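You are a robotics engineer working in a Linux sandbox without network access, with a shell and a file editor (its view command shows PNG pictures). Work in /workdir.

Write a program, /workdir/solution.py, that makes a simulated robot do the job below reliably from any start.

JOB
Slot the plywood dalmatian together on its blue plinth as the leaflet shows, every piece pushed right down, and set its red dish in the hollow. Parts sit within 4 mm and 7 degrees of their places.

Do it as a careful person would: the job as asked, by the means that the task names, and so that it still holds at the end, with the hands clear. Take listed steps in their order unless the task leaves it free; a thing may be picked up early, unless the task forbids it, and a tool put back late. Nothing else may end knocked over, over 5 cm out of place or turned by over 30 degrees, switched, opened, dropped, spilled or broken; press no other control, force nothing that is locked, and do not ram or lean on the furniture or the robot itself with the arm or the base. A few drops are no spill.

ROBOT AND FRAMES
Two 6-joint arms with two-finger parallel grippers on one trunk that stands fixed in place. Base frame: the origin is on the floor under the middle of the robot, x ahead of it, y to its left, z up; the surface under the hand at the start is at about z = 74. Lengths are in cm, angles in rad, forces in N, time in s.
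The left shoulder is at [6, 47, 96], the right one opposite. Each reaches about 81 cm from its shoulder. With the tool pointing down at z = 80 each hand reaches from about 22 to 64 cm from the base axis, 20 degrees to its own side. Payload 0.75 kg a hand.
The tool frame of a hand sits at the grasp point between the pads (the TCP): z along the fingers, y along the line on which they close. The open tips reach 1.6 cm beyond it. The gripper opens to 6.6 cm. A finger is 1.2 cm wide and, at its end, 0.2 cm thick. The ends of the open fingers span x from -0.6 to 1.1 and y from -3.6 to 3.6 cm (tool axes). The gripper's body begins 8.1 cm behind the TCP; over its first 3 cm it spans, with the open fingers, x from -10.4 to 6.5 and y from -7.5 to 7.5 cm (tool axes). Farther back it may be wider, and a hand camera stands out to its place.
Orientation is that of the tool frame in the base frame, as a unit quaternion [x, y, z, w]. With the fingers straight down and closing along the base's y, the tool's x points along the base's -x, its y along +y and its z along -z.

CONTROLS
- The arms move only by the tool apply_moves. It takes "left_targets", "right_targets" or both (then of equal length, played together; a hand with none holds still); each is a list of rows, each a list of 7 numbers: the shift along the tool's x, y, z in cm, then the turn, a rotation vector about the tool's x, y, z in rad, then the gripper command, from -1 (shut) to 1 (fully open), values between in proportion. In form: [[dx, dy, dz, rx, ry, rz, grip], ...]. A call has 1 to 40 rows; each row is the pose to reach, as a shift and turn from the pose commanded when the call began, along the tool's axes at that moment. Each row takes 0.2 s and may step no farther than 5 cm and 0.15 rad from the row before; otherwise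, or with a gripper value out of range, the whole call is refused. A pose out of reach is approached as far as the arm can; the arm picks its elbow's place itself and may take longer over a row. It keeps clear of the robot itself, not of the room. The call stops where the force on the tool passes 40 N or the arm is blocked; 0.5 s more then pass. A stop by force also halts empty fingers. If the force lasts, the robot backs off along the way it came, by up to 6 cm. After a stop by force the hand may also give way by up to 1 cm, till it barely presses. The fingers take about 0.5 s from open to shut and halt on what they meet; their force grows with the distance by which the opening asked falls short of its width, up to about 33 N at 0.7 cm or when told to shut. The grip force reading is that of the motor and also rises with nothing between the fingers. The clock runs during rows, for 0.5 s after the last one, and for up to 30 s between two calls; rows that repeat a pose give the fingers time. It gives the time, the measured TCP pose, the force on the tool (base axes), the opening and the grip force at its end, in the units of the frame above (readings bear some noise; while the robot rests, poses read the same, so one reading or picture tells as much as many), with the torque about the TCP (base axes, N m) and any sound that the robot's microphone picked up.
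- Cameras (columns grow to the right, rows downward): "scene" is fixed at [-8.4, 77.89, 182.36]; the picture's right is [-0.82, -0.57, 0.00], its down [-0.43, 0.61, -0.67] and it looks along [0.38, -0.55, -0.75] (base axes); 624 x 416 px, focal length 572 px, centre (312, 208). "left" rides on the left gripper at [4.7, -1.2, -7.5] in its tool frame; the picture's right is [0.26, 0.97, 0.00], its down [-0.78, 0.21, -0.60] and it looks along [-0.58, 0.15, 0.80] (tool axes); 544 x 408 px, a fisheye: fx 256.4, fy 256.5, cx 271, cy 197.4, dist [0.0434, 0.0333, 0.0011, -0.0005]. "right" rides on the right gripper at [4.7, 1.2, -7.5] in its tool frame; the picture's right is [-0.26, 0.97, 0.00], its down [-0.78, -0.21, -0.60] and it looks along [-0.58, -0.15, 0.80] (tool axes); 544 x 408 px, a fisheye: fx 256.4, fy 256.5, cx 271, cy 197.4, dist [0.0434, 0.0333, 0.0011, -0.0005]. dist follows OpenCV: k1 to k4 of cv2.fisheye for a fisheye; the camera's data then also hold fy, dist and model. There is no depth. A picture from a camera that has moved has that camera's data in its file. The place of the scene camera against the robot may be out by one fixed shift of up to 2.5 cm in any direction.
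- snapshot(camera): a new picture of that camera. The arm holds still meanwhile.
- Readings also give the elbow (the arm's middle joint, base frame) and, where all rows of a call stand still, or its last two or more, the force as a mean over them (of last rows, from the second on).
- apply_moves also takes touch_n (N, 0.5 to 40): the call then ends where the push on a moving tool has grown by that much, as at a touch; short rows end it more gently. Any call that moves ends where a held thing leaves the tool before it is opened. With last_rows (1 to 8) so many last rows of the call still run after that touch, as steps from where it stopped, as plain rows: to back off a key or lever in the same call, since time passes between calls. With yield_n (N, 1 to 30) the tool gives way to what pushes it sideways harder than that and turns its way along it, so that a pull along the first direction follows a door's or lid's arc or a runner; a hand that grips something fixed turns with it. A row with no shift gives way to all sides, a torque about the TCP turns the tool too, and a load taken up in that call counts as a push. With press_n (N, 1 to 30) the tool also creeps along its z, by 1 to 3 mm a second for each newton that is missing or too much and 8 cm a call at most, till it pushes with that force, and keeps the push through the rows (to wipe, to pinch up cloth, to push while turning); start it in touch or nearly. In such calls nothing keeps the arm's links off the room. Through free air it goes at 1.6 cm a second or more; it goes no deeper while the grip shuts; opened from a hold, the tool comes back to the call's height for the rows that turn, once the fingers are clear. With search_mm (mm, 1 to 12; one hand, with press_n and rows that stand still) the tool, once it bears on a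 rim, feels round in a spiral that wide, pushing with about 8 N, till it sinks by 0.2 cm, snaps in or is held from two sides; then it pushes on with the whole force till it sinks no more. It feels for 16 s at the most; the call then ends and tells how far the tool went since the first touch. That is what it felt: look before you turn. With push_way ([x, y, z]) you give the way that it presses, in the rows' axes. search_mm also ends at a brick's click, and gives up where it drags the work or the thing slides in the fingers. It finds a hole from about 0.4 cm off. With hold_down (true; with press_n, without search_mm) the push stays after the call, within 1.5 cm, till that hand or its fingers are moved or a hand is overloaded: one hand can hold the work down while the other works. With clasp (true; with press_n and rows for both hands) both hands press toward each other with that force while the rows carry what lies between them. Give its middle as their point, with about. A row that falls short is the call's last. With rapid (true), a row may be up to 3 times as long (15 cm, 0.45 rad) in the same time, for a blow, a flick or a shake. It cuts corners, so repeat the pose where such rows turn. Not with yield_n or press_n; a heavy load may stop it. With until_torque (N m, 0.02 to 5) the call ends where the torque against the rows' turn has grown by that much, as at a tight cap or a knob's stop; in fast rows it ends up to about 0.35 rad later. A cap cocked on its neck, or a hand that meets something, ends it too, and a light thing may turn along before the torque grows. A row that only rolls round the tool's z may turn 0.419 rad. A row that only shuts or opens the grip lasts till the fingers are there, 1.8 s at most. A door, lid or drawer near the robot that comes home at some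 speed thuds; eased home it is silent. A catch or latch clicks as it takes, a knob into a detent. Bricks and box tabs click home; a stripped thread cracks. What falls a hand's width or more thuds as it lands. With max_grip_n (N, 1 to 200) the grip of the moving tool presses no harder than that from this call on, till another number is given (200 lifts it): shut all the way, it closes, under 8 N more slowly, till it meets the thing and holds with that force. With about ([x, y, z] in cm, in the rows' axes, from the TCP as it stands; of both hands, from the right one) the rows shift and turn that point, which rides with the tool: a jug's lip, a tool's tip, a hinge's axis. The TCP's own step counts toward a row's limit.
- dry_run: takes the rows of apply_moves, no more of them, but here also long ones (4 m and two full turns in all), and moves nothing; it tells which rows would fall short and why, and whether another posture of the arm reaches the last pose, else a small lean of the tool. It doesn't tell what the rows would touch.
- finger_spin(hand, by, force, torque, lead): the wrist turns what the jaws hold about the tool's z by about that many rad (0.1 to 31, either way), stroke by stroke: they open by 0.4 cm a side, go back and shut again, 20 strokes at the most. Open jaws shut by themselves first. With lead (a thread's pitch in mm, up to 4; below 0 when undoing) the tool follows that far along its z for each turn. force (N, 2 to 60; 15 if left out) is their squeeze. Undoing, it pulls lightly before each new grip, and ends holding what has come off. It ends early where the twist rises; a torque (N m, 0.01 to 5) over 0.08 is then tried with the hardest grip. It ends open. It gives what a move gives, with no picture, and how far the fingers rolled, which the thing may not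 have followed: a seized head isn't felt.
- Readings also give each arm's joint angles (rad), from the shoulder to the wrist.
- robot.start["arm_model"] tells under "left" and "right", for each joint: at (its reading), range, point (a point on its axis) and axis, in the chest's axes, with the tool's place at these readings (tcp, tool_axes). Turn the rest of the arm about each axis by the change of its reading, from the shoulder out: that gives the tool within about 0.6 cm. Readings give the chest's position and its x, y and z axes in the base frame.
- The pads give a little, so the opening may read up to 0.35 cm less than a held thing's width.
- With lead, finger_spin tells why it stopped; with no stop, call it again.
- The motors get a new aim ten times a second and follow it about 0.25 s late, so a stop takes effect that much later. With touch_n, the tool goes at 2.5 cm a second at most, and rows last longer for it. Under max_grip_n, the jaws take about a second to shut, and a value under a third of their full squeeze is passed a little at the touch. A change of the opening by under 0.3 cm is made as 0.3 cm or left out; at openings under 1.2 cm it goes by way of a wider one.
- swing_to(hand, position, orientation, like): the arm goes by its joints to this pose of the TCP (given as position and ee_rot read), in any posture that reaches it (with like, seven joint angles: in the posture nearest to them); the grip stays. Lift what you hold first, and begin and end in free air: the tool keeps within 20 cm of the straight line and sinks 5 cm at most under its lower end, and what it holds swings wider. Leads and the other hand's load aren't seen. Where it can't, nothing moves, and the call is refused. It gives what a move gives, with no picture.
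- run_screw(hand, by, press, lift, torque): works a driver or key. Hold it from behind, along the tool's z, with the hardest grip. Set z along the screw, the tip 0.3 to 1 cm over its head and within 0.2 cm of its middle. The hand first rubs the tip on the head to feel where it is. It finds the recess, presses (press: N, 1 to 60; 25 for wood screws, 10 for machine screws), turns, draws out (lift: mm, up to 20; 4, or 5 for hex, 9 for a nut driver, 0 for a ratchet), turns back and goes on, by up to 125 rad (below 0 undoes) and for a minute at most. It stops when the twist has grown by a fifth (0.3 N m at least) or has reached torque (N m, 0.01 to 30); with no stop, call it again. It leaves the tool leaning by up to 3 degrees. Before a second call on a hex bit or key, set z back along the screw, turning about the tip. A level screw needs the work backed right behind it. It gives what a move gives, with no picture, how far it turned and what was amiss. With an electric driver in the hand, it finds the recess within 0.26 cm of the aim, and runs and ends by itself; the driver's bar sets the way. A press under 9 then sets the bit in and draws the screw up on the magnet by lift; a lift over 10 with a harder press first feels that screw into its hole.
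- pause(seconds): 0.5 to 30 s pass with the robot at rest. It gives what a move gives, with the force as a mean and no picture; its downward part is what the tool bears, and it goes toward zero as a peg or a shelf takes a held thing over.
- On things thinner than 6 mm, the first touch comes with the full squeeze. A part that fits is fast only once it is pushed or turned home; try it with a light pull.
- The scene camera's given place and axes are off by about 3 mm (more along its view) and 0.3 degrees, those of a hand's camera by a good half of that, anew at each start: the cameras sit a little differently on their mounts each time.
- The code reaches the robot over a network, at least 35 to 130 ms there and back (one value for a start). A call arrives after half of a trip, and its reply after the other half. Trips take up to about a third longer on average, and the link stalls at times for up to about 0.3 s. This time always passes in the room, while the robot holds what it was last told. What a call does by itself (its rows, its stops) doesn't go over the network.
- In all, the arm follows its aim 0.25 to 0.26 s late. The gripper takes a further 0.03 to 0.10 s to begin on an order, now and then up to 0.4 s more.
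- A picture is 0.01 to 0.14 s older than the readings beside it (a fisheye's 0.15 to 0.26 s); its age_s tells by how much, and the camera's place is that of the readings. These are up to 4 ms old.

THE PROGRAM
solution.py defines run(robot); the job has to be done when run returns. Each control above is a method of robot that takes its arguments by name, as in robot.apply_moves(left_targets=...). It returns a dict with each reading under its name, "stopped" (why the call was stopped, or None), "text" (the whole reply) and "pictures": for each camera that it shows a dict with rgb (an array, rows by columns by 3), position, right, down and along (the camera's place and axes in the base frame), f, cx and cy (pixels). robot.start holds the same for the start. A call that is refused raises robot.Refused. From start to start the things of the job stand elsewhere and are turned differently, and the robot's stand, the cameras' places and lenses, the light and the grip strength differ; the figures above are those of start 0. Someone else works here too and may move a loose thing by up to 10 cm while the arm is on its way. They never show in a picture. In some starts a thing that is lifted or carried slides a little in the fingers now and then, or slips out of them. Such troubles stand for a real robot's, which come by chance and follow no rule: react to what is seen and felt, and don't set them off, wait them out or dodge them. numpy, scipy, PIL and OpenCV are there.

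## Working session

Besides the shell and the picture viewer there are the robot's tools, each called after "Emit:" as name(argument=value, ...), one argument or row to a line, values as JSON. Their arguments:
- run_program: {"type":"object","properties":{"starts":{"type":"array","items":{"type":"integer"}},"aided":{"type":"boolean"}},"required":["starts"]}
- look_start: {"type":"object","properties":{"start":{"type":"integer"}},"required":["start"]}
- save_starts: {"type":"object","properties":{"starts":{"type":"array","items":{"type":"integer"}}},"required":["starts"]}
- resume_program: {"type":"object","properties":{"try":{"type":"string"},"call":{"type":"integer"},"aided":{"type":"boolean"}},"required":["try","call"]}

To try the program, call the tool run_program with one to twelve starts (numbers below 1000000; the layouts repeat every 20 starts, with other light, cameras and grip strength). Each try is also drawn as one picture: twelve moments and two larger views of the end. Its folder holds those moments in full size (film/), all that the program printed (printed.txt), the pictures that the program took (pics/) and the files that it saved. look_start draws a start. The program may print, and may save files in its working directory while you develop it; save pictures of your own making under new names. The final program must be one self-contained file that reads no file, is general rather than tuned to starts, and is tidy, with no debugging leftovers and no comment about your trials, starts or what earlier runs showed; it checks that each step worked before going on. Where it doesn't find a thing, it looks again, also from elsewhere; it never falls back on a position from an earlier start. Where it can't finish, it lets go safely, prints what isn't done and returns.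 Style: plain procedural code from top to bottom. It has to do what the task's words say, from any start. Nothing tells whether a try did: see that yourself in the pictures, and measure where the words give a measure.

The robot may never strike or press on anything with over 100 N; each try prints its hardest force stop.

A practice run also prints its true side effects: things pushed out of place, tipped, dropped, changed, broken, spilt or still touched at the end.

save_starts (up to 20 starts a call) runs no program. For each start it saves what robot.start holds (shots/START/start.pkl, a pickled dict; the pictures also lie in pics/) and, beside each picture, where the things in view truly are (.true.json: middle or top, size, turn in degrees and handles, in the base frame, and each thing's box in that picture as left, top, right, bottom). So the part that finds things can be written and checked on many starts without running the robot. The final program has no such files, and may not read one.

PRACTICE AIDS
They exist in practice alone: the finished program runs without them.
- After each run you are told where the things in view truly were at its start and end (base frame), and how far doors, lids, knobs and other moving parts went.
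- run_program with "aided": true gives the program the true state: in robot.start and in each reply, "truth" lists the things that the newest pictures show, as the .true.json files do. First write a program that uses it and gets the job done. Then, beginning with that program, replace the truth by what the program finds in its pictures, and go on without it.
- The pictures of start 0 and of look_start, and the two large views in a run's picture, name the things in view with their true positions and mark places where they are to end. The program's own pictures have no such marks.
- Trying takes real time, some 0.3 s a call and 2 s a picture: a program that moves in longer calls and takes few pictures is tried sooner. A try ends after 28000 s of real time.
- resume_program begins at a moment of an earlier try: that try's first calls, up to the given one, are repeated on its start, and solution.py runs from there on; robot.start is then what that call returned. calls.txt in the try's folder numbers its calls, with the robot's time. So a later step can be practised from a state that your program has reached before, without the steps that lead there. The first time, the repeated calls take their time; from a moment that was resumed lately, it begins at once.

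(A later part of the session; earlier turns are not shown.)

```bash
cd /workdir && cat dev/p5_world.py dev/p6_plan.py
```

```text
# ---------------------------------------------------------------- where things are

# One Kalman filter holds each arm's joint and tool offsets and each board's x, y and yaw.
BLOCK = {'left': np.arange(0, 12), 'right': np.arange(12, 24), 'plinth': np.arange(24, 27),
         'left rack': np.arange(27, 30), 'right rack': np.arange(30, 33)}
BOARDS = ('plinth', 'left rack', 'right rack')
ARM_SIGMA = np.r_[0.02, 0.025, 0.035, 0.05, 0.05, 0.04, spread(0.4, 0.6)]
BODY_SWAY = np.r_[0.15, 0.04, 0.02, np.radians([0.3, 0.1, 0.2])]
MODEL_NOISE = spread(0.07, 0.15)
WORLD = {}
PIECES = {}


def start_world():
    WORLD.update(x=np.zeros(33), P=np.diag(np.r_[ARM_SIGMA, ARM_SIGMA, np.ones(9)] ** 2), known=set(), front=0.0, back=np.inf)
    PIECES.clear()
    PIECES.update({name: {'on': rack, 'pose': racked(rack, name)} for rack in RACKS for name in RACKS[rack]})
    for hand in HANDS:
        q = joints_for(hand, leaning((40, -15 * SENSE[hand], 85), 180, 0))
        update_world(lambda x: (true_tool(hand, q, x) - chain(hand, q)[0])[:3, 3], BLOCK[hand], np.eye(3) * 0.7 ** 2)


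def true_tool(hand, q, x=None):
    offsets = (WORLD['x'] if x is None else x)[BLOCK[hand]]
    return chain(hand, q + offsets[:6])[0] @ nudge(offsets[6:])


def tool_now(hand):
    """The tool's true pose, including what the last picture showed beyond the model."""
    return true_tool(hand, ARMS[hand]['q']) @ ARMS[hand]['residue']


def joints_to(hand, T):
    """The joint readings at which the tool truly has this pose."""
    offsets = WORLD['x'][BLOCK[hand]]
    return joints_for(hand, T @ inv(nudge(offsets[6:]) @ ARMS[hand]['residue'])) - offsets[:6]


def flat_pose(board, place):
    """The pose of a board that lies on the table at this place (x, y, yaw), or at these places."""
    x, y, yaw = np.moveaxis(place, -1, 0)
    T = np.zeros(x.shape + (4, 4)) + pose((0, 0, TABLE_Z + SHAPES[kind_of(board)]['high'][2]))
    T[..., 0, 3], T[..., 1, 3] = x, y
    T[..., 0, 0], T[..., 1, 1], T[..., 1, 0], T[..., 0, 1] = np.cos(yaw), np.cos(yaw), np.sin(yaw), -np.sin(yaw)
    return T


def board_pose(board, x=None):
    return flat_pose(board, (WORLD['x'] if x is None else x)[BLOCK[board]])


def pose_of(name):
    if name in BOARDS:
        return board_pose(name)
    on = PIECES[name]['on']
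    return (tool_now(on) if on in HANDS else board_pose(on)) @ PIECES[name]['pose']


def pieces_on(holder):
    return [name for name, piece in PIECES.items() if piece['on'] == holder]


def things(boards=BOARDS, hands=()):
    """The names of these boards and of the pieces on them and in these hands."""
    return ([name for board in boards if board in WORLD['known'] for name in [board] + pieces_on(board)]
            + [name for hand in hands for name in pieces_on(hand)])


def bodies_of(names):
    return [(SHAPES[kind_of(name)], pose_of(name)) for name in names]


def slopes(function, x, columns):
    J = np.zeros((len(function(x)), len(x)))
    J[:, columns] = np.array([function(x + 1e-5 * np.eye(len(x))[k]) - function(x) for k in columns]).T / 1e-5
    return J


def update_world(misfit, columns, noise):
    """An iterated Kalman update toward misfit(x) = 0. Gives how surprising the measurement was."""
    prior, P = WORLD['x'], WORLD['P']
    x = prior
    for _ in range(3):
        J = slopes(misfit, x, columns)
        S = J @ P @ J.T + noise
        news = -misfit(x) - J @ (prior - x)
        gain = P @ J.T @ np.linalg.inv(S)
        x, before = prior + gain @ news, x
        if np.abs(x - before).max() < 2e-3:
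            break
    WORLD.update(x=x, P=P - gain @ S @ gain.T)
    return news @ np.linalg.solve(S, news)


def loosen(board, cm, degrees, at=None):
    """Adds doubt to a board's pose, and sets it if it is given."""
    k = BLOCK[board]
    WORLD['P'][k, k] += np.array([cm, cm, np.radians(degrees)]) ** 2
    if at is not None:
        WORLD['x'][k] = at


def take_view(robot, hand):
    arm = ARMS[hand]
    picture = robot.snapshot(camera=hand)['pictures'][hand]
    if 'mount' not in arm:
        arm['mount'] = inv(arm['read']) @ camera_pose(picture)
    return dict(make_view(picture, arm['mount'], arm['opening']), hand=hand, q=arm['q'])


def camera_now(hand):
    return tool_now(hand) @ ARMS[hand]['mount']


def share_found(result, members):
    return result['hits'][members].sum() / max(result['count'][members].sum(), 25)


def register(view, board, slack=None, camera=None):
    """Fits a board with its pieces to a view and learns from it. Gives the fit, or None if they aren't there.

    slack: for some pieces, how far each may be off its pose on the board; the fit then gives these poses too.
    """
    hand, slack = view['hand'], slack or {}
    names = things(hands=[hand])
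    wanted = [names.index(name) for name in things([board])]
    columns = np.r_[BLOCK[hand], BLOCK[board]]

    def tool_on_board(x):
        return inv(board_pose(board, x)) @ true_tool(hand, view['q'], x)

    expected = tool_on_board(WORLD['x'])
    J = slopes(lambda x: gap(expected, tool_on_board(x)), WORLD['x'], columns)
    sigma = 1.5 * np.sqrt(np.diag(J @ WORLD['P'] @ J.T)) + spread(0.2, 0.6)
    bodies = bodies_of(names)
    loose = [(pose_of(name) @ pose(joint_points(name).mean(0)), [names.index(name)], s) for name, s in slack.items()]
    body = [names.index(name) for name in pieces_on(board) if STEPS[name][2]]
    if board == 'plinth' and body:
        loose.insert(0, (board_pose(board) @ pose((0, 0, 9)), body, BODY_SWAY))
    first = camera_now(hand) if camera is None else camera
    for search in (False, True) if camera is not None or sigma[:3].max() < 0.5 else (True,):
        result = fit(view, first, sigma, bodies, wanted, loose, search)
        if share_found(result, wanted) > 0.58 and result['hits'].sum() > 30:
            break
    else:
        return None
    seen = inv(board_pose(board)) @ result['camera'] @ inv(ARMS[hand]['mount'])
    result['poses'] = {name: inv(board_pose(board)) @ result['bodies'][names.index(name)][1] for name in slack}
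    result['found'] = {name: share_found(result, [k]) for k, name in enumerate(names)}
    result['surprise'] = update_world(lambda x: gap(seen, tool_on_board(x)), columns,
                                      result['doubt'][:6, :6] + np.diag(MODEL_NOISE ** 2))
    ARMS[hand]['residue'] = inv(tool_on_board(WORLD['x'])) @ seen
    return result


# ---------------------------------------------------------------- finding the boards

MAP_X, MAP_Y = np.arange(5, 90, 0.5), np.arange(-70, 70, 0.5)


def colour_masks(rgb):
    """Blue, wood and mat pixels, after taking out the colour cast that the mat shows."""
    log = np.log(cv2.GaussianBlur(rgb.astype(np.float32), (0, 0), 1.2) + 8)
    warm, cool = log[..., 0] - log[..., 1], log[..., 2] - log[..., 1]
    mat = (warm < -0.17) & (cool < 0.08)
    if mat.sum() > 3000:
        warm = warm - np.clip(np.median(warm[mat]) + 0.4, -0.1, 0.1)
        cool = cool - np.clip(np.median(cool[mat]) + 0.15, -0.1, 0.1)
    return {'plinth': (cool - warm > 0.4) & (cool > 0.13), 'rack': (warm > 0.1) & (warm < 0.6) & (cool < -0.22),
            'mat': (warm < -0.2) & (cool < 0.05)}


def map_points(z):
    return np.stack(np.meshgrid(MAP_X, MAP_Y, z, indexing='ij'), -1)[:, :, 0]


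def from_above(view, camera, image, z):
    """An image of the view laid on the level z; not a number where the view doesn't show it."""
    pixels = to_pixels(view['picture'], apply(inv(camera), map_points(z)))
    return np.where(read_at(view['free'].astype(np.float32), pixels) > 0.9,
                    read_at(image.astype(np.float32), pixels), np.nan)


def likely_places(view, board):
    """Poses (x, y, yaw) of the board at the patch of its colour and size, each way round."""
    kind = kind_of(board)
    masks = colour_masks(view['picture']['rgb'])
    other = masks['mat'] | masks['rack' if kind == 'plinth' else 'plinth']
    evidence = from_above(view, camera_now(view['hand']), masks[kind] * 1.2 - other * 0.8 - 0.2, TABLE_Z + 2)
    evidence = np.nan_to_num(evidence).astype(np.float32)
    if kind == 'rack':
        evidence[:, MAP_Y * SENSE[board.split()[0]] > 12] = 0
    half = SHAPES[kind]['high'][:2]
    offsets = np.stack(np.mgrid[-42:43, -42:43], -1) * 0.5
    best = (0.35 * 16 * half.prod(), None)
    for yaw in np.arange(0, 180, 3):
        beyond = (np.abs(offsets @ turn('z', yaw)[:2, :2]) - half).max(-1)
        score = (cv2.filter2D(evidence, -1, (beyond < 0).astype(np.float32))
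                 - cv2.filter2D(np.maximum(evidence, 0), -1, ((beyond > 0.8) & (beyond < 3)).astype(np.float32)))
        i, j = np.unravel_index(score.argmax(), score.shape)
        best = max(best, (score[i, j], (MAP_X[i], MAP_Y[j], yaw)), key=lambda item: item[0])
    if best[1] is None:
        return []
    x, y, yaw = best[1]
    return [np.array([x, y, np.radians(yaw + extra)]) for extra in np.arange(0, 360, 180 if kind == 'plinth' else 90)]


def detect(view, board):
    """Looks for a board anywhere in the view. Tells whether it was found beyond doubt."""
    camera, tries = camera_now(view['hand']), []
    for place in likely_places(view, board):
        T = flat_pose(board, place)
        pixels = to_pixels(view['picture'], apply(inv(camera) @ T, OUTER_POINTS[kind_of(board)]))
        if read_at(view['free'].astype(np.float32), pixels[None]).mean() < 0.8:
            return False
        bodies = [(SHAPES[kind_of(board)], T)]
        bodies += [(SHAPES[kind_of(name)], T @ PIECES[name]['pose']) for name in pieces_on(board)]
        result = fit(dict(view, pivot=inv(camera) @ T), camera, spread(1.2, 3.5), bodies, range(len(bodies)))
        tries.append((2 * result['hits'].sum() - result['count'].sum(), place, result))
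    tries.sort(key=lambda item: -item[0])
    if not tries:
        return False
    score, place, result = tries[0]
    clear = score > tries[1][0] + 20 or (board != 'plinth' and not pieces_on(board))
    if not clear or score < 50 or np.trace(result['doubt'][:3, :3]) > 0.7 ** 2:
        return False
    before = WORLD['x'].copy(), WORLD['P'].copy(), set(WORLD['known'])
    loosen(board, 5, 12, place)
    WORLD['known'].add(board)
    if register(view, board, camera=result['camera']) is None:
        WORLD['x'], WORLD['P'], WORLD['known'] = before
        return False
    return True


def find_table_ends(views):
    """The table's front edge and the leaflet's foot are where the mat between the racks begins and ends."""
    middle = np.mean([board_pose(rack)[:2, 3] for rack in RACKS], 0)
    lane = np.abs(MAP_Y - middle[1]) < 12
    points = map_points(TABLE_Z)[:, lane]
    seen, mat = np.zeros((2, len(MAP_X)))
    for view in views:
        camera = true_tool(view['hand'], view['q']) @ ARMS[view['hand']]['mount']
        laid = from_above(view, camera, colour_masks(view['picture']['rgb'])['mat'], TABLE_Z)[:, lane]
        hidden = cast(camera[:3, 3], unit(points - camera[:3, 3]).reshape(-1, 3), bodies_of(things()))[2] >= 0
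        laid[hidden.reshape(laid.shape)] = np.nan
        seen, mat = seen + np.isfinite(laid).sum(1), mat + np.nansum(laid, 1)
    score = np.r_[0, np.cumsum(2 * mat / (seen + 5) - 0.9 * seen / (seen + 5) - 0.1)]
    k = np.searchsorted(MAP_X, middle[0])
    WORLD['front'], WORLD['back'] = MAP_X[score[:k].argmin()], MAP_X[k + score[k:].argmax() - 1]


# ---------------------------------------------------------------- reach and room

JOINT_RANGE = np.array([(-3, 3), (-1.7, 1.19), (0, 2.8), (-2.8, 2.8), (0.25, 2.15), (-2.9, 2.9)])
HAND_BOXES = [((2.8, -3.5, -11), (7.0, 3.5, -6.8)), ((-10.4, -7.5, -11.1), (6.5, 7.5, -8.1)),
              ((-5, -5, -25), (5, 5, -11))]
FINGER_BOXES = [((-0.25, -0.55, 0.9), (1.05, 0.55, 1.7)), ((-0.7, -1, -0.3), (1.35, 1, 0.9)),
                ((-1.3, -1.55, -1.7), (1.7, 1.55, -0.3)), ((-1.8, -2.1, -3.2), (2.1, 2.1, -1.7)),
                ((-2.8, -3.6, -8.1), (2.8, 3.6, -3.2))]
OUT_OF_REACH = 300
CORNERS = np.array([(x, y, z) for x in (0, 1) for y in (0, 1) for z in (0, 1)])


def raised(T, cm):
    return pose((0, 0, cm)) @ T


def spare_reach(hand, T):
    """How much farther the arm could stretch at this pose, or these poses; negative if a joint can't do it."""
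    q = joints_to(hand, T)
    spare = spare_stretch(hand, T @ inv(nudge(WORLD['x'][BLOCK[hand]][6:])))
    return np.where(((q > JOINT_RANGE[:, 0]) & (q < JOINT_RANGE[:, 1])).all(-1), spare, np.minimum(spare, 0) - 5)


def outer_points(kind):
    shape = SHAPES[kind]
    if kind in ('plinth', 'rack'):
        u, v = np.meshgrid(*np.linspace(shape['low'], shape['high'], 16).T[:2])
        return np.c_[u.ravel(), v.ravel(), np.full(u.size, shape['high'][2])]
    line = along_outline(shape['outline'], 0.8)[0]
    return np.c_[line, np.full(len(line), 1.2 if kind == 'dish' else 0)]


OUTER_POINTS = {kind: outer_points(kind) for kind in SHAPES}


def cloud_of(placed):
    """Points on these (name, pose) pairs."""
    return np.concatenate([apply(T, OUTER_POINTS[kind_of(name)]) for name, T in placed] + [[(0, 0, -999)]])


def cloud_now():
    return cloud_of([(name, pose_of(name)) for name in things()])


def finger_boxes(opening):
    return [(np.add(low, (0, -opening / 2, 0)), np.add(high, (0, opening / 2, 0))) for low, high in FINGER_BOXES]


def distance(T, boxes, cloud):
    """The least distance from these boxes, given in the frame T, to the points."""
    low, high = np.array(boxes, float).transpose(1, 0, 2)
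    points = apply(inv(T), cloud)[:, None]
    beyond = np.maximum(low - points, points - high)
    return (np.linalg.norm(np.maximum(beyond, 0), axis=2) + np.minimum(beyond.max(2), 0)).min()


def off_leaflet(points):
    return 0.9 * (WORLD['back'] - points[..., 0]) + 0.43 * (points[..., 2] - TABLE_Z)


def room(T, boxes, cloud):
    """The least distance from these boxes, given in the frame T, to the points, the table and the leaflet."""
    corners = apply(T, np.concatenate([low + CORNERS * np.subtract(high, low) for low, high in boxes]))
    return min(distance(T, boxes, cloud), corners[:, 2].min() - TABLE_Z, off_leaflet(corners).min())


def room_now(hand, T, cloud):
    """The room round the hand and what it holds, were the tool at T."""
    least = room(T, HAND_BOXES + finger_boxes(ARMS[hand]['opening']), cloud)
    for name in pieces_on(hand):
        shape = SHAPES[kind_of(name)]
        least = min(least, room(T @ PIECES[name]['pose'], [(shape['low'], shape['high'])], cloud))
    return least


def within_reach(hand, T):
    """The pose, drawn level toward the shoulder as far as the arm needs."""
    T = T.copy()
    for _ in range(60):
        if spare_stretch(hand, T) > 0.7:
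            break
        T[:2, 3] -= 0.5 * unit(wrist_of(hand, T)[:2])
    return T


def straight(hand, A, B, step=2.0):
    """Joint readings along the straight line from one true pose of the tool to another."""
    d = gap(A, B)
    n = int(max(np.linalg.norm(d[:3]) / step, np.linalg.norm(d[3:]) / 0.1)) + 1
    return [joints_to(hand, A @ nudge(d * k / n)) for k in range(1, n + 1)]


def go(robot, hand, T, step=2.0, **options):
    return follow(robot, hand, straight(hand, tool_now(hand), T, step), **options)


def travel(robot, hand, goal):
    """Goes up, across and down to the goal, as low as keeps the hand and its load clear of things."""
    start, cloud = tool_now(hand), cloud_now()
    ends = [(T[:3, 3], room_now(hand, T, cloud)) for T in (start, goal)]
    best = (-np.inf, None)
    for height in max(start[2, 3], goal[2, 3]) + np.array([0, 2, 4, 7, 10, 14, 18]):
        A, B = (within_reach(hand, raised(T, height - T[2, 3])) for T in (start, goal))
        a, b = joints_to(hand, A), joints_to(hand, B)
        n = int(max(np.abs(b - a)[:3].max() / 0.06, np.abs(b - a).max() / 0.11)) + 1
        path = straight(hand, start, A) + list(np.linspace(a, b, n + 1)[1:]) + straight(hand, B, goal)
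        spare = min(room_now(hand, T, cloud) - min([2.5] + [gone + 0.2 * np.linalg.norm(T[:3, 3] - at) - 0.3
                                                            for at, gone in ends])
                    for T in (true_tool(hand, q) for q in path))
        best = max(best, (spare, path), key=lambda item: item[0])
        if spare > 0:
            break
    return follow(robot, hand, best[1])


def glide(robot, hand, T, points, hop=0.0, **options):
    """A short slow move that brings these points of the tool where they are with the tool at T.

    A slight turn is left as it is. With a hop the tool comes from that far above, so that its joints go on
    without turning back when it is lowered next.
    """
    now, pivot = tool_now(hand), pose(np.mean(points, 0))
    d = gap(now @ pivot, T @ pivot)
    allowed = 0.015 / np.ptp(points, axis=0).max(initial=2)
    d[3:] *= np.clip(1 - allowed / max(np.linalg.norm(d[3:]), 1e-9), 0, 1)
    T = now @ pivot @ nudge(d) @ inv(pivot)
    path = straight(hand, now, raised(T, hop), 0.6 if hop else 0.25)
    return follow(robot, hand, path + (straight(hand, raised(T, hop), T, 0.25) if hop else []), **options)


def settle(robot, hand, T, points, tolerance, tries=4, **options):
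    """Corrects until these points of the tool are within the tolerance of where they are with the tool at T."""
    for attempt in range(tries):
        miss = apply(T, points) - apply(tool_now(hand), points)
        if np.abs(miss * (1, 1, 0.4)).max() < tolerance * (1 + attempt / tries):
            return
        glide(robot, hand, T, points, **options)


# ---------------------------------------------------------------- choosing grips

def grips_for(name):
    """Poses of the tool in the piece's own axes, each with its tilt."""
    if name == 'dish':
        tools = [(leaning((0, 0, 0.35), bearing, tilt), tilt) for bearing in range(0, 360, 20) for tilt in (10, 20, 30)]
    else:
        grips = GRIPS[kind_of(name)]
        grips = grips if name in LENGTHWISE else grips + [(-u, v, -way) for u, v, way in grips]
        tools = [(pose(rotation=UPRIGHT.T) @ leaning((u, 0, v), 90 - 90 * way, tilt), tilt)
                 for u, v, way in grips for tilt in range(5, 45, 5)]
    return [(T @ pose(-FINGERTIP), tilt) for T, tilt in tools]


def lift_clear(name, grip):
    """How far above its grip the hand has to be for the fingertips to clear the piece."""
    top = 1.2 if name == 'dish' else SHAPES[kind_of(name)]['high'][1]
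    tip = apply(grip, FINGERTIP)[2 if name == 'dish' else 1]
    return top - tip + 1.0


def ways_to_place(name):
    """The grips that suit both the rack and the dog so far, each with the piece's seat on the plinth."""
    hand, order = hand_for(name), list(STEPS)
    earlier = order[:order.index(name)]
    rack = PIECES[name]['on']
    on_rack = cloud_of([(other, pose_of(other)) for other in things([rack]) if other not in earlier + [name]])
    on_dog = cloud_of([(other, seated(other)) for other in earlier] + [('plinth', np.eye(4))])
    boxes = HAND_BOXES + FINGER_BOXES[3:]
    ways = []
    for grip, tilt in grips_for(name):
        T = pose_of(name) @ grip
        reach = min(spare_reach(hand, T), spare_reach(hand, raised(T, lift_clear(name, grip))))
        free = min(room(T, boxes, on_rack), distance(T, HAND_BOXES, cloud_of([(name, pose_of(name))])))
        for way in range(0, 360, 20) if name == 'dish' else (1,) if name in LENGTHWISE else (1, -1):
            seat = seated(name, way)
            if free > 0.5 and reach > 0 and distance(seat @ grip, boxes, on_dog) > 0.5:
                ways.append({'grip': grip, 'seat': seat, 'tilt': tilt, 'reach': reach})
    return ways


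def strain(name, way, plinth, spare=spare_reach):
    """How hard a way of placing the piece is for the arm, with the plinth at this pose or these poses."""
    reach = way['reach']
    for height in (0, JOINTS[kind_of(name)][1][0] + 1.2):
        reach = np.minimum(reach, spare(hand_for(name), plinth @ raised(way['seat'] @ way['grip'], height)))
    return (8 * np.exp(-np.maximum(reach, 0) / 2) + (OUT_OF_REACH - 20 * reach) * (reach < 0.3)
            + abs(way['tilt'] - 25) / 10 + 0.1 * abs(way['grip'][0, 3]))


def best_way(name):
    """The grip and seat that the arm reaches with most ease, or None."""
    plinth, racks = board_pose('plinth'), cloud_of([(other, pose_of(other)) for other in things(RACKS) if other != name])
    for way in sorted(ways_to_place(name), key=lambda way: strain(name, way, plinth)):
        if strain(name, way, plinth) < OUT_OF_REACH and room(plinth @ way['seat'] @ way['grip'], HAND_BOXES, racks) > 1:
            return way
    return None
```

```bash
cd /workdir && cat dev/p7_push.py dev/p8_build.py dev/tlog.py dev/t4.py dev/simpush.py dev/off.py
```

```text
# ---------------------------------------------------------------- sliding the plinth within reach of both arms

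PLACE_LOW, PLACE_STEP, PLACE_COUNT = np.array([14, -20, 0]), np.array([1, 1, np.pi / 36]), (54, 52, 72)
SPACE_LOW, SPACE_COUNT = np.array([-15, -55, TABLE_Z]), (120, 125, 30)
HEADINGS = 24
OVERHANG = 3.5
FRICTION_RADIUS = 16.0
PUSH_HEIGHT = 1.3
STAND_OFF = 1.0
STRIDE = 1.5

# Where the shut fingertips may push on the plinth's sides: u, v and the outward bearing.
CONTACTS = ([(u, 6.5 * s, 90 * s) for u in (-13.3, -9, -4.5, 0, 4.5, 9, 13.3) for s in (1, -1)]
            + [(15 * s, v, 90 - 90 * s) for v in (-4.8, 0, 4.8) for s in (1, -1)])


def stance_for(out, along, roll=0):
    """The shut tool against a side that faces +x, its wrist leaning outward and along the side by these slopes."""
    T = leaning((0, 0, 0), bearing_of((out, along)), np.degrees(np.arctan(np.hypot(out, along))))
    T = T @ pose(rotation=turn('z', roll)) @ pose(-FINGERTIP)
    hull = apply(T, np.r_[FINGER_HULLS[0], FINGER_HULLS[0] * (1, -1, 1)])
    points = np.linspace(hull[:, None], hull[None], 50).reshape(-1, 3)
    return pose((-points[points[:, 2] < 2.8 - PUSH_HEIGHT, 0].min(), 0, 0)) @ T


GOOD_STANCES = ([stance_for(out, s * along) for out, along in [(0.45, 0), (0.45, 0.5), (0.25, 0), (0.25, 0.3), (0.75, 0),
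                                                                (0.25, 0.8), (0.8, 0.6)] for s in (1, -1)[:1 + (along > 0)]]
                + [stance_for(out, 0, roll) for out in (0.45, 0.25) for roll in (60, -60, 110, -110)])
STANCES = GOOD_STANCES + [stance_for(*slopes) for slopes in [(-0.01, 0), (0, 0.5), (0, -0.5), (-0.2, 0), (-0.2, 0.4),
                                                             (-0.2, -0.4), (-0.4, 0), (-0.4, 0.4), (-0.4, -0.4)]]
PUSHERS = [(hand, stance) for stance in STANCES for hand in HANDS]


def contact_pose(contact, off=0.0):
    """The frame of a contact on the plinth's side, x outward."""
    u, v, bearing = contact
    return pose((u, v, PUSH_HEIGHT - 1.4), turn('z', bearing)) @ pose((off, 0, 0))


def slide_of(contact, slant, length):
    """How the plinth moves (u, v, yaw) when it is pushed that far at this contact, aslant by so many degrees."""
    force = turn('z', contact[2] + slant)[:2, 0] * -1
    angle = length * (contact[0] * force[1] - contact[1] * force[0]) / FRICTION_RADIUS ** 2
    return np.r_[turn('z', np.degrees(angle / 2))[:2, :2] @ force * length * np.sinc(angle / 2 / np.pi), angle]


def shifted(places, slide):
    c, s = np.cos(places[..., 2]), np.sin(places[..., 2])
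    return places + np.stack([c * slide[0] - s * slide[1], s * slide[0] + c * slide[1], 0 * c + slide[2]], -1)


def leeway(places):
    """How far the plinth at these places is from the racks, the leaflet and too much overhang."""
    x, y, yaw = places.T
    (a, b), (p, q) = SHAPES['plinth']['high'][:2], SHAPES['rack']['high'][:2]
    span = a * np.abs(np.cos(yaw)) + b * np.abs(np.sin(yaw))
    least = np.minimum(WORLD['back'] - x - span, x - WORLD['front'] - np.maximum(span - OVERHANG, 4))
    for rack in RACKS:
        rx, ry, turned = WORLD['x'][BLOCK[rack]]
        c, s = np.abs(np.cos(yaw - turned)), np.abs(np.sin(yaw - turned))
        apart = [np.abs((x - rx) * np.cos(angle) + (y - ry) * np.sin(angle)) - width for angle, width in [
            (yaw, a + p * c + q * s), (yaw + np.pi / 2, b + p * s + q * c),
            (turned, p + a * c + b * s), (turned + np.pi / 2, q + a * s + b * c)]]
        least = np.minimum(least, np.max(apart, 0))
    return least


def pusher_map(hands):
    """For each outward heading and place of the fingertips, a bit for each pusher that can stand there."""
    space = np.stack(np.indices(SPACE_COUNT), -1) + SPACE_LOW
    free = np.ones(SPACE_COUNT, bool)
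    cells = np.round(cloud_of([(name, pose_of(name)) for name in things(RACKS)])[:-1] - SPACE_LOW).astype(int)
    free[tuple(np.clip(cells, 0, np.subtract(SPACE_COUNT, 1)).T)] = False
    clear = np.minimum(ndimage.distance_transform_edt(free), off_leaflet(space))
    nx, ny = SPACE_COUNT[0] - 40, SPACE_COUNT[1] - 40
    tips = space[20:-20, 20:-20, 0] + (0, 0, PUSH_HEIGHT)
    hull = np.concatenate([np.mgrid[[slice(a, b, 1j * (int((b - a) / 3) + 2)) for a, b in zip(*box)]].reshape(3, -1).T
                           for box in HAND_BOXES[:2] + FINGER_BOXES])
    bits = np.zeros((HEADINGS, nx, ny), np.int64)
    for heading in range(HEADINGS):
        for k, stance in enumerate(STANCES):
            T = pose(rotation=turn('z', heading * 360 / HEADINGS)) @ stance
            cells = np.unique(np.round(apply(T, hull) + (20, 20, PUSH_HEIGHT)).astype(int), axis=0)
            roomy = np.min([clear[i:i + nx, j:j + ny, max(z, 0)] for i, j, z in cells], 0) > 1.2
            tools = np.tile(T, (roomy.sum(), 1, 1))
            tools[:, :3, 3] += tips[roomy]
            for hand in hands:
                bits[heading][roomy] |= (spare_reach(hand, tools) > 1.2) * (1 << 2 * k + HANDS.index(hand))
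    return bits


def pushers_at(bits, places, contact, off):
    x, y, yaw = shifted(places, np.r_[contact_pose(contact, off)[:2, 3], np.radians(contact[2])]).T
    i, j = (np.clip(np.round(value - low - 20).astype(int), 0, n - 1)
            for value, low, n in zip((x, y), SPACE_LOW, bits.shape[1:]))
    return bits[np.round(yaw / (2 * np.pi) * HEADINGS).astype(int) % HEADINGS, i, j]


def strokes_from(places, bits, loaded):
    """Every push from these places: the stroke, which places allow it, where it leads, its cost and its pushers."""
    dog = cloud_of([(name, seated(name)) for name in STEPS if loaded])
    at_first = leeway(places)
    for contact in CONTACTS:
        allowed = sum(3 << 2 * k for k, stance in enumerate(STANCES)
                      if distance(contact_pose(contact) @ stance, HAND_BOXES + FINGER_BOXES, dog) > 0.8)
        ready = allowed & pushers_at(bits, places, contact, STAND_OFF)
        for slant in (0, -20, 20):
            k = np.nonzero(ready)[0]
            pushers, before, cost = ready[k], at_first[k], np.full(len(k), 7 + 7 * loaded + abs(slant) / 20)
            for length in STRIDE * np.arange(1, 9):
                after = shifted(places[k], slide_of(contact, slant, length))
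                pushers, spare = pushers & pushers_at(bits, after, contact, 0), leeway(after)
                cost = cost + 0.6 + (pushers % 4 ** len(GOOD_STANCES) == 0) + 2.5 * np.maximum(0.8 + 0.1 * length - spare, 0) ** 2
                good = (pushers > 0) & (spare > np.minimum(before - 0.1, 0))
                k, pushers, before, cost = k[good], pushers[good], spare[good], cost[good]
                if length not in (5 * STRIDE, 7 * STRIDE):
                    yield (contact, slant, length), k, after[good], cost, pushers


def blend(places, numbers):
    """The matrix that interpolates values at the numbered cells to these places."""
    at = (places - PLACE_LOW) / PLACE_STEP
    low = np.floor(at).astype(int)
    cells = np.array([numbers[np.ravel_multi_index((low + corner).T, PLACE_COUNT, mode=('clip', 'clip', 'wrap'))]
                      for corner in CORNERS]).T
    weights = np.array([np.abs(1 - corner - (at - low)).prod(1) for corner in CORNERS], np.float32).T * (cells >= 0)
    weights /= weights.sum(1, keepdims=True) + 1e-9
    return sparse.csr_matrix((weights.ravel(), np.maximum(cells, 0).ravel(), 8 * np.arange(len(places) + 1)),
                             (len(places), numbers.max() + 1))


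def hardship(name, ways, places):
    plinths = flat_pose('plinth', places)
    return 7 * np.min([strain(name, way, plinths, spare_stretch) for way in ways] + [np.full(len(places), 3e3)], 0)


def plan_pushes(names, hands):
    """For each of these steps and each place of the plinth, the least cost of all pushes and steps from there on."""
    places = np.indices(PLACE_COUNT).reshape(3, -1).T * PLACE_STEP + PLACE_LOW
    free = leeway(places) > -1.5
    places, numbers = places[free], np.where(free, np.cumsum(free) - 1, -1).astype(np.int32)
    plan = {'bits': pusher_map(hands), 'numbers': numbers, 'ways': {}, 'before': {}, 'after': {}}
    value, made_for = 3 * np.maximum(1 - leeway(places), 0) ** 2, None
    for name in reversed(names):
        loaded = name != 'dish'
        if loaded != made_for:
            edges = [(k, blend(after, numbers), cost)
                     for _, k, after, cost, _ in strokes_from(places, plan['bits'], loaded) if len(k)]
            made_for = loaded
        plan['ways'][name], plan['after'][name] = ways_to_place(name)[::1 if loaded else 17], value
        value = value + hardship(name, plan['ways'][name], places)
        for _ in range(12):
            previous = value.copy()
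            for k, leads, cost in edges:
                value[k] = np.minimum(value[k], cost + leads @ value)
            if (previous - value).max() < 2:
                break
        plan['before'][name] = value
    return plan


def stroke_path(place, stroke, stance):
    """The tool's poses for a push: above its start, at its start, along it, drawn back, and above its end."""
    contact, slant, length = stroke
    plinths = [flat_pose('plinth', shifted(place, slide_of(contact, slant, s))) for s in np.arange(0, length + 0.1, 0.75)]
    first, last = (plinths[k] @ contact_pose(contact, STAND_OFF) @ stance for k in (0, -1))
    return [raised(first, 3.5), first] + [T @ contact_pose(contact) @ stance for T in plinths] + [last, raised(last, 3)]


def next_push(plan, name, last_hand):
    """The hand and path of the best push before this step, or None if the plinth is best left where it lies."""
    places = WORLD['x'][None, BLOCK['plinth']]
    stay = hardship(name, plan['ways'][name], places) + blend(places, plan['numbers']) @ plan['after'][name]
    options = []
    for stroke, k, after, cost, pushers in strokes_from(places, plan['bits'], name != 'dish'):
        if len(k):
            cost = cost + blend(after, plan['numbers']) @ plan['before'][name]
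            options += [(cost[0] + 2 * (hand != last_hand) + 0.1 * number, stroke, hand, stance)
                        for number, (hand, stance) in enumerate(PUSHERS) if pushers[0] >> number & 1 and cost < stay]
    racks = cloud_of([(other, pose_of(other)) for other in things(RACKS)])
    for cost, stroke, hand, stance in sorted(options, key=lambda option: option[0]):
        path = stroke_path(places[0], stroke, stance)
        if (spare_reach(hand, np.array(path)).min() > 0.5
                and all(room(T, HAND_BOXES + FINGER_BOXES, racks) > 0.4 for T in path)):
            return hand, path, stroke, cost
    return None


# ---------------------------------------------------------------- building

SLOT_PLAY = np.r_[0.1, 0.05, 0.05, np.radians([1.0, 0.5, 0.7])]
SEAT_PLAY = np.r_[0.04, 0.04, 0.04, np.radians([0.8, 1.5, 0.6])]
UNSEATED = np.r_[0.12, 0.4, 0.12, np.radians([1.5, 3, 2])]
AIMS = np.array([(0, 0), (0, 0), (0, 0), (1, 1), (-1, -1), (1, -1), (-1, 1), (0, 0), (2, 0), (-2, 0), (0, 2), (0, -2)]) * 0.11


def see_held(view, name):
    """Fits the held piece to the view and keeps its pose in the hand. Tells whether it was found."""
    hand = view['hand']
    names = things(hands=[hand])
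    k, tool, best = names.index(name), tool_now(hand), (0.5, None)
    for slip in (1, 3, 8):
        sigma = np.r_[0.1 * slip, 0.1, 0.1 * slip, np.radians([2 if name == 'dish' else 0.5, 1.5 * slip, 0.5])]
        result = fit(view, camera_now(hand), np.zeros(6), bodies_of(names), [k],
                     [(tool @ pose((0.4, 0, 0.8)), [k], sigma)], search=slip > 1)
        best = max(best, (share_found(result, [k]) - 0.01 * slip, result), key=lambda item: item[0])
        if best[0] > 0.72:
            break
    DEBUG('  held', view, best[1] or result, slip, best[0], best[1] and gap(PIECES[name]['pose'], inv(tool) @ best[1]['bodies'][k][1]))
    if best[1] is not None:
        PIECES[name]['pose'] = inv(tool) @ best[1]['bodies'][k][1]
    return best[1] is not None


def pick(robot, name, grip):
    hand, rack = hand_for(name), PIECES[name]['on']
    ARMS[hand]['grip'] = FULL_OPENING if name == 'dish' else 2.4
    travel(robot, hand, raised(pose_of(name) @ grip, lift_clear(name, grip)))
    view = take_view(robot, hand)
    result = register(view, rack, {name: SLOT_PLAY})
    DEBUG('rack', view, result)
    if result is None:
        return False
    PIECES[name]['pose'] = result['poses'][name]
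    T = pose_of(name) @ grip @ pose((0, -ARMS[hand]['midplane'], 0))
    go(robot, hand, T, 1.0)
    settle(robot, hand, T, [FINGERTIP], 0.15)
    DEBUG('at grip', gap(T, tool_now(hand)))
    set_grip(robot, hand, 0, max_grip_n=15 if name == 'dish' else 200)
    PIECES[name] = {'on': hand, 'pose': inv(tool_now(hand)) @ pose_of(name)}
    if name != 'dish':
        PIECES[name]['pose'][1, 3] -= apply(PIECES[name]['pose'], apply(grip, FINGERTIP))[1] - ARMS[hand]['midplane']
    loosen(rack, 0.2, 0.6)
    go(robot, hand, raised(tool_now(hand), 2.5), 0.6, free=False)
    DEBUG('opening', ARMS[hand]['opening'])
    if see_held(take_view(robot, hand), name) and name != 'dish':
        ARMS[hand]['midplane'] = apply(PIECES[name]['pose'], apply(grip, FINGERTIP))[1]
    return ARMS[hand]['opening'] > 0.15


def tool_for(name, goal, height=0.0):
    """The tool's pose that has the held piece this high above the goal, a pose on the plinth."""
    return raised(board_pose('plinth') @ goal @ inv(PIECES[name]['pose']), height)


def off_goal(name, goal):
    """How far each of the piece's joints is from the goal, in the plinth's axes."""
    return apply(inv(board_pose('plinth')) @ pose_of(name), joint_points(name)) - apply(goal, joint_points(name))


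def see_dog(view, doubtful=()):
    """Fits the plinth and the pieces on it, each within its play, and keeps how they stand. Gives the fit or None."""
    slack = {name: UNSEATED if name in doubtful else SEAT_PLAY for name in pieces_on('plinth')}
    result = register(view, 'plinth', slack)
    for name in slack if result else ():
        if result['found'][name] > 0.6:
            seat = PIECES[name]['seat'] @ pose(joint_points(name).mean(0))
            off = gap(seat, result['poses'][name] @ pose(joint_points(name).mean(0)))
            PIECES[name]['pose'] = seat @ nudge(off * (0.8, 0.5, 0.8, 0.8, 1, 0.6)) @ pose(-joint_points(name).mean(0))
    return result


def aim(robot, name, seat):
    """Looks at the held piece and at those it slots into. Gives its seat as they now stand, or None."""
    hand, receivers = hand_for(name), STEPS[name][2]
    view = take_view(robot, hand)
    see_held(view, name)
    result = see_dog(view)
    if result is None:
        DEBUG('  dog None', view)
        return None
    shifts = [apply(result['poses'][other] @ inv(PIECES[other]['seat']), point) - point
              for other, point in zip(receivers, apply(seat, joint_points(name)))]
    DEBUG('  dog', view, result, np.array(shifts).ravel()[:, None].T, off_goal(name, seat).ravel()[:, None].T, [round(float(result['found'][o]),2) for o in receivers])
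    return pose(np.mean(shifts, 0) * (1, 1, 0)) @ seat if shifts else seat


def held_points(name):
    return apply(PIECES[name]['pose'], joint_points(name))


def lower(robot, name, goal, top, bottom):
    """Lowers the held piece step by step. Gives the height at which it caught on something, or None."""
    hand = hand_for(name)
    for height in np.linspace(top, bottom, int(np.ceil((top - bottom) / 0.85)) + 1)[1:]:
        for extra in (0, 0.35):
            glide(robot, hand, tool_for(name, goal, height - extra), held_points(name), free=False)
            if name == 'backbone':
                see_held(take_view(robot, hand), name)
            reached = off_goal(name, goal)[:, 2].max()
            DEBUG('down', height - extra, off_goal(name, goal).ravel()[:, None].T, FORCE(hand))
            if not 0.25 < reached - height < 0.55:
                break
        if reached - height > 0.25:
            return reached
    return None


def insert(robot, name, seat):
    """Feeds the held piece into its slot, past one rim after the other. Tells whether it went in."""
    hand, rims = hand_for(name), JOINTS[kind_of(name)][1]
    travel(robot, hand, tool_for(name, seat, rims[0] + 1.2))
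    goal = aim(robot, name, seat)
    height, misses = rims[0] + 0.35, 0
    if goal is None:
        return False
    glide(robot, hand, tool_for(name, goal, height), held_points(name))
    while height > 0:
        goal = aim(robot, name, seat)
        if goal is None or misses == len(AIMS):
            return False
        goal = pose(np.r_[AIMS[misses], 0]) @ goal
        settle(robot, hand, tool_for(name, goal, height), held_points(name), 0.09, 5, hop=0.7)
        DEBUG('settled', height, off_goal(name, goal).ravel()[:, None].T, len(LOG))
        below = max([rim + 0.3 for rim in rims if rim + 0.7 < height] + [0])
        caught = lower(robot, name, goal, height, below)
        if caught is None or caught < max(rims[-1] - 0.65, 0.3):
            height = below if caught is None else 0
        else:
            DEBUG('MISS', caught)
            misses, height = misses + 1, caught + 0.35
            glide(robot, hand, tool_for(name, goal, height), held_points(name), hop=0.7, free=False)
    glide(robot, hand, tool_for(name, seat, -0.6), held_points(name), free=False)
    DEBUG('press', off_goal(name, seat).ravel()[:, None].T, FORCE(hand))
    height = off_goal(name, seat)[:, 2].max() + 0.12
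    glide(robot, hand, tool_for(name, seat, height), held_points(name), free=False)
    settle(robot, hand, tool_for(name, seat, height), held_points(name), 0.13, 3, free=False)
    DEBUG('relaxed', off_goal(name, seat).ravel()[:, None].T, FORCE(hand))
    return True


def release(robot, name, seat):
    hand = hand_for(name)
    grip = inv(PIECES[name]['pose'])
    set_grip(robot, hand, 5.8 if name == 'dish' else 1.4 if 'rib' in name else 2.0)
    PIECES[name] = {'on': 'plinth', 'pose': seat, 'seat': seat}
    go(robot, hand, raised(tool_now(hand), lift_clear(name, grip) + 1), 0.7, free=False)
    view = take_view(robot, hand)
    result = see_dog(view, [name])
    DEBUG('placed', view, result, result and gap(seat, result['poses'][name]))


def park(robot, hand):
    travel(robot, hand, leaning((24, -38 * SENSE[hand], 104), 180, 0))


def survey(robot):
    WORLD['back'] = 90
    for hand in HANDS:
        park(robot, hand)
    for hand in HANDS:
        side = -SENSE[hand]
        for (x, y, z), swing, tilt in [((38, 32, 104), 0, -10), ((30, 14, 103), -30, 10), ((36, 4, 100), -50, 15),
                                       ((40, 14, 102), 10, -5)]:
            travel(robot, hand, leaning((x, side * y, z), 180 + side * swing, tilt))
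            view = take_view(robot, hand)
            for board in (hand + ' rack', 'plinth'):
                (board in WORLD['known'] and register(view, board)) or detect(view, board)
        park(robot, hand)


import pickle, time, traceback
np.set_printoptions(precision=2,suppress=True,linewidth=200)
LOG=[]; OUT=open('debug.txt','w'); LAST={}; FITS=[]
def DEBUG(*a):
    out=[]
    for x in a:
        if isinstance(x,dict) and 'picture' in x: out.append(f'#{len(LOG)-1}')
        elif isinstance(x,dict) and 'hits' in x:
            out.append(f"[{int(x['hits'].sum())}/{int(x['count'].sum())} s{x.get('surprise',0):.0f} d{np.sqrt(np.diag(x['doubt']))[-6:]*[1,1,1,57,57,57]}]")
        elif isinstance(x,np.ndarray) and x.shape==(6,): out.append(str(x*[1,1,1,57.3,57.3,57.3]))
        elif isinstance(x,float): out.append(f'{x:.2f}')
        else: out.append(str(x))
    print(*out,file=OUT,flush=True)
_fit=fit
def fit(view,camera,sigma,bodies,wanted,loose=(),search=True):
    r=_fit(view,camera,sigma,bodies,wanted,loose,search)
    names={id(s):n for n,s in SHAPES.items()}
    FITS.append(dict(i=len(LOG)-1,hand=view.get('hand'),pivot=view['pivot'],mount=ARMS[view['hand']]['mount'],opening=ARMS[view['hand']]['opening'],camera=camera,sigma=sigma,bodies=[(names[id(s)],T) for s,T in bodies],wanted=list(wanted),loose=list(loose),search=search,pixel=r.get('pixel'),hit=r.get('hit'),hits=r['hits'],count=r['count'],out=r['camera']))
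    return r
def FORCE(h): return LAST[h+'_force']
def TRUTH(robot,name=None):
    r=robot.r.snapshot(camera='scene')
    return [(t['name'],t['centre'],t['yaw'],t['tilt']) for t in r.get('truth',[]) if name is None or t['name'].split()[-1] in name]
class Spy:
    def __init__(s,robot): s.r=robot; s.start=robot.start; s.Refused=robot.Refused; LOG.append(('start',dict(robot.start),{})); s.tag=''
    def __getattr__(s,name):
        f=getattr(s.r,name)
        def g(**kw):
            r=f(**kw); LOG.append(('snap '+s.tag if name=='snapshot' else name,dict(r),{h:ARMS[h]['command'].copy() for h in ARMS}))
            if name!='snapshot': LAST.update(r)
            if name=='apply_moves':
                odd=[l for l in r['text'].split('\n') if ': [' not in l and 'width' not in l and 'grasp_force' not in l and 'clock' not in l]
                if odd: DEBUG('NOTE',len(LOG)-1,r['stopped'],odd)
            return r
        return g
def run(robot):
    try: main(Spy(robot))
    except Exception: DEBUG(traceback.format_exc())
    finally: pickle.dump(LOG,open('log.pkl','wb')); pickle.dump(FITS,open('fits.pkl','wb'))

def main(robot):
    start_arms(robot.start); start_world(); survey(robot)
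    last=None
    for name in STEPS:
        way=best_way(name); hand=hand_for(name)
        DEBUG('=====',name,way and (way['tilt'],round(float(way['spare']),1),way['grip'][:3,3]),LAST['clock'],len(LOG))
        pickle.dump((ARMS,WORLD,PIECES),open(f'state_{len(LOG)-1}.pkl','wb'))
        if way is None: continue
        if last and last!=hand: park(robot,last)
        last=hand
        if not (pick(robot,name,way['grip']) and insert(robot,name,way['seat'])): break
        release(robot,name,way['seat'])
    park(robot,last)
exec(open('/workdir/dev/off.py').read())
import os; os.chdir('/workdir'); sys.path.insert(0,'/workdir/dev')
from feas import layout
def setup(s):
    for h in HANDS: ARMS[h]={'residue':np.eye(4),'opening':0}
    start_world(); lay=layout(s)
    for b,k in zip(BOARDS,'PLR'): WORLD['x'][BLOCK[b]]=np.array(lay[k])*(1,1,np.pi/180)
    WORLD['known']=set(BOARDS); WORLD['front']=lay['L'][0]-20; WORLD['back']=lay['L'][0]+19.5
if __name__=='__main__':
  rng=np.random.default_rng(0); ims=[]
  for s in map(int,sys.argv[1:]):
    setup(s); t=time.time()
    plan=plan_pushes(list(STEPS),HANDS); t1=time.time(); v0=blend(WORLD['x'][None,24:27],plan['numbers'])@plan['before']['dish']
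    hand=None; P=WORLD['x'][24:27].copy(); o=[]
    im=np.full((300,400,3),255,np.uint8); px=lambda p:np.round(np.c_[200-(p[:,1]-5)*4,300-(p[:,0]-10)*4]).astype(np.int32)
    def box(T,k,c,w=1): cv2.polylines(im,[px(apply(T,np.c_[SHAPES[k]['outline'],np.zeros(4)]))],True,c,w); cv2.circle(im,tuple(px(apply(T,[(-11,-3,0)]))[0]),2,c,-1)
    for r in RACKS: box(board_pose(r),'rack',(150,100,0),2)
    for x in (WORLD['front'],WORLD['back']): cv2.polylines(im,[px(np.array([(x,-50),(x,60)]))],False,(0,150,0))
    box(board_pose('plinth'),'plinth',(255,0,0),2); l0=leeway(P[None])[0]; worst=9
    st={}
    for name in STEPS:
      for n in range(30):
        r=next_push(plan,name,hand)
        if r is None: break
        hand,path,stroke,cost=r; P=WORLD['x'][24:27]
        sl=slide_of(*stroke)*(1+rng.normal(size=3)*[.05,.05,.2]); WORLD['x'][24:27]=shifted(P,sl); worst=min(worst,leeway(WORLD['x'][None,24:27])[0])
        o.append((f'[{name}]' if n==0 and name!='dish' else '')+f'{hand[0]}{stroke[2]:g}'); box(board_pose('plinth'),'plinth',(180,180,180)); cv2.polylines(im,[px(np.array([apply(T,FINGERTIP) for T in path]))],False,(255,0,255) if hand=='left' else (0,0,0),2)
      B=board_pose('plinth'); w=best_way(name)
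      st[name]=w and round(float(min(w['reach'],spare_reach(hand_for(name),B@raised(w['seat']@w['grip'],JOINTS[kind_of(name)][1][0]+1.2)))),1)
      if n: box(B,'plinth',(0,0,255),2)
    cv2.putText(im,str(s),(5,20),0,.7,(0,0,0),2); ims.append(im)
    print(s,f'{t1-t:.0f}+{time.time()-t1:.0f}s',v0.round(),'lee',round(l0,1),round(worst,1),len(o),' '.join(o),WORLD['x'][24:27]*[1,1,57.3],sorted(st.items(),key=lambda i:i[1] or -1)[:3],flush=True)
  montage(ims,5)
import pickle,time,json,glob,sys
from PIL import Image
for f in ('p0_head','p1_vision','p2_arm','p3_parts','p4_motion','p5_world','p6_plan','p7_push'):
    try: exec(open(f'/workdir/dev/{f}.py').read())
    except FileNotFoundError: pass
_s=open('/workdir/dev/lib.py').read(); exec(_s[_s.index('np.set_print'):_s.index("exec(open('/workdir/dev/p2")])
class Replay:
    def __init__(s,run):
        s.L=pickle.load(open(f'/workdir/runs/{run}/log.pkl','rb')); s.start=s.L[0][1]; s.i=0
    def next(s):
        while s.i+1<len(s.L):
            s.i+=1; t,r,c=s.L[s.i]
            if 'left_position' in r: note_readings(r)
            if t.startswith('snap'): return take_view(s,list(r['pictures'])[0])
    def snapshot(s,camera): return s.L[s.i][1]
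```

```bash
cd /workdir && ls runs | tail -5 && ls runs/015_start25 | head -30 && grep -E "=====|MISS|placed|None|NOTE|Error" runs/015_start25/debug.txt | cut -c1-200 | head -50; nproc; free -g | head -2; cat dev/feas.py | head -30
```

```text
013_start3
014_start25
014_start3
015_start23
015_start25
calls.txt
debug.txt
film
film.png
fits.pkl
log.pkl
pics
printed.txt
solution.py
state_129.pkl
state_158.pkl
state_191.pkl
state_20.pkl
state_219.pkl
state_245.pkl
state_271.pkl
state_292.pkl
state_327.pkl
state_357.pkl
state_383.pkl
state_48.pkl
state_69.pkl
state_90.pkl
===== dish (20, 15.7, array([0.02, 0.14, 2.05])) 56.60 21
placed #48 [308/367 s1 d[0.03 0.06 0.06 0.7  0.77 1.89]] [ 0.03  0.02 -0.06  0.3   0.24 -0.03]
===== front legs (25, 12.4, array([-0.59,  9.69,  0.  ])) 109.90 49
placed #69 [521/613 s3 d[0.03 0.03 0.04 0.65 0.99 0.6 ]] [ 0.01 -0.07 -0.06 -0.4  -0.41 -0.49]
===== hind legs (25, 4.8, array([0.59, 9.69, 0.  ])) 150.30 70
placed #90 [583/671 s1 d[0.04 0.04 0.04 0.74 1.34 0.6 ]] [ 0.01 -0.06 -0.04 -0.12 -0.06  0.41]
===== backbone (25, 4.2, array([-2.29,  3.59,  0.  ])) 195.80 91
placed #129 [537/614 s3 d[0.04 0.04 0.04 0.8  1.49 0.6 ]] [ 0.06  0.06 -0.01 -0.27 -0.04 -0.2 ]
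===== large rib a (25, 10.5, array([-1.49,  5.69,  0.  ])) 263.10 130
placed #158 [1208/1415 s1 d[0.03 0.03 0.04 0.72 1.22 0.6 ]] [ 0.04 -0.03 -0.02 -0.17 -0.28  0.34]
===== large rib b (25, 9.4, array([1.49, 5.69, 0.  ])) 318.50 159
placed #191 [1293/1522 s1 d[0.03 0.03 0.04 0.71 1.21 0.6 ]] [-0.02  0.02  0.07  0.06 -0.6  -0.12]
===== large rib c (25, 8.1, array([1.49, 5.69, 0.  ])) 376.40 192
placed #219 [1439/1629 s1 d[0.03 0.04 0.04 0.73 1.29 0.6 ]] [-0.05  0.01  0.01 -0.02 -0.3  -0.16]
===== small rib a (25, 7.2, array([1.39, 4.39, 0.  ])) 425.80 220
placed #245 [1349/1632 s0 d[0.04 0.04 0.04 0.78 1.35 0.6 ]] [-0.03  0.12 -0.02  0.47  6.02  0.06]
===== small rib b (25, 5.8, array([1.39, 4.39, 0.  ])) 473.90 246
  held #251 [26/47 s0 d[0.25 0.06 0.54 0.48 7.25 0.48]] 8 0.50 None
placed #271 [1435/1597 s1 d[0.04 0.04 0.04 0.8  1.49 0.6 ]] [-0.05  0.01 -0.02 -0.03 -0.71 -0.  ]
===== collar (25, 9.0, array([0.99, 4.89, 0.  ])) 522.00 272
placed #292 [1483/1693 s4 d[0.04 0.04 0.04 0.79 1.48 0.6 ]] [-0.03 -0.02 -0.11 -0.15  0.1  -0.31]
===== rump (35, 5.2, array([-1.08,  5.41,  0.  ])) 563.80 293
placed #327 [1001/1153 s3 d[0.04 0.04 0.04 0.8  1.49 0.6 ]] [ 0.06 -0.01  0.06  0.26  0.11 -0.01]
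===== tail None 627.50 328
===== head (25, 7.0, array([0.01, 5.69, 0.  ])) 627.50 328
placed #357 [761/961 s3 d[0.04 0.04 0.04 0.8  1.49 0.6 ]] [ 0.03 -0.06  0.04  0.48  0.3  -0.01]
===== bone (25, 11.7, array([2.29, 3.29, 0.  ])) 688.10 358
  held #364 [12/17 s0 d[0.2  0.06 0.49 0.49 8.99 0.5 ]] 8 0.50 None
placed #383 [1523/1766 s1 d[0.04 0.04 0.04 0.8  1.48 0.6 ]] [ 0.    0.07  0.01 -0.98  0.44 -0.33]
===== ears (25, 10.5, array([1.49, 3.89, 0.  ])) 733.30 384
placed #410 [1811/2022 s3 d[0.03 0.03 0.04 0.75 1.26 0.6 ]] [ 0.01 -0.06  0.08 -0.02 -0.05  0.25]
2
               total        used        free      shared  buff/cache   available
Mem:               3           0           3           0           0           3
import json,glob,numpy as np,sys
from scipy.optimize import differential_evolution
SH={'L':np.array([6,47,96.]),'R':np.array([6,-47,96.])}
def layout(s):
    T={}
    for f in glob.glob(f'shots/{s}/pics/*.true.json'):
        for t in json.load(open(f))['things']: T.setdefault(t['name'],t)
    P=T['blue dog plinth']; out={'P':(*P['centre'][:2],P['yaw'])}
    h=T['hind legs']; out['L']=(h['centre'][0]-7.5-0.8,h['centre'][1]-7.2,-90)
    b=T['backbone']; a=np.radians(b['yaw']); out['R']=(b['centre'][0]+8.3*np.sin(a),b['centre'][1]-8.3*np.cos(a),b['yaw'])
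    return out
def rect(x,y,a,w,h):
    a=np.radians(a); R=np.array([[np.cos(a),-np.sin(a)],[np.sin(a),np.cos(a)]])
    return np.array([(-1,-1),(1,-1),(1,1),(-1,1)])*(w/2,h/2)@R.T+(x,y)
def sep(A,B):
    best=-1e9
    for P,Q in((A,B),(B,A)):
        for i in range(4):
            e=P[(i+1)%4]-P[i]; n=np.array([e[1],-e[0]])/np.hypot(*e); best=max(best,((Q-P[i])@n).min())
    return best
# name, arm, dog u of centre, cross, rack (u,v), grips [(u, z in rack, z at hover)]
ST=[('front','L',-6.4,1,(1,8.3),[(1.3,85.7,88)]),('hind','L',6.8,1,(-7.2,8.3),[(1.3,85.7,88)]),
('back','R',-.4,0,(0,8.3),[(-7.3,81,93.3),(-2.7,78.8,91),(1.7,78.8,91),(6.2,78.8,91)]),
('rib1','L',-4.2,1,(-7.2,.8),[(1.5,80.7,93)]),('rib3','L',0.2,1,(8,.8),[(1.5,80.7,93)]),('rib5','L',4.6,1,(.8,.8),[(1.2,79.2,91.5)]),
('collar','R',-8.8,1,(8.4,.8),[(1.2,79.8,94.5)]),('rump','L',9,1,(8.2,8.3),[(1,80.2,91.5)]),
('tail','R',9.5,0,(2.2,.8),[(.8,80.5,93.7)]),('head','R',-10.7,0,(-6.2,.8),[(.3,81,98.3),(-3.2,79.6,96.9)]),
('bone','R',-13,1,(-6.2,-6.7),[(2,77.6,96.5)]),('ears','L',-9.2,1,(-7.2,-6.7),[(1.5,78.8,99)])]
def margins(lay,P,TM,detail=False):
    out=[];tau=np.radians(np.linspace(-TM,TM,15))
    a=np.radians(P[2]); U=np.array([np.cos(a),np.sin(a),0]); Vv=np.array([-U[1],U[0],0]); Z=np.array([0,0,1.])
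```

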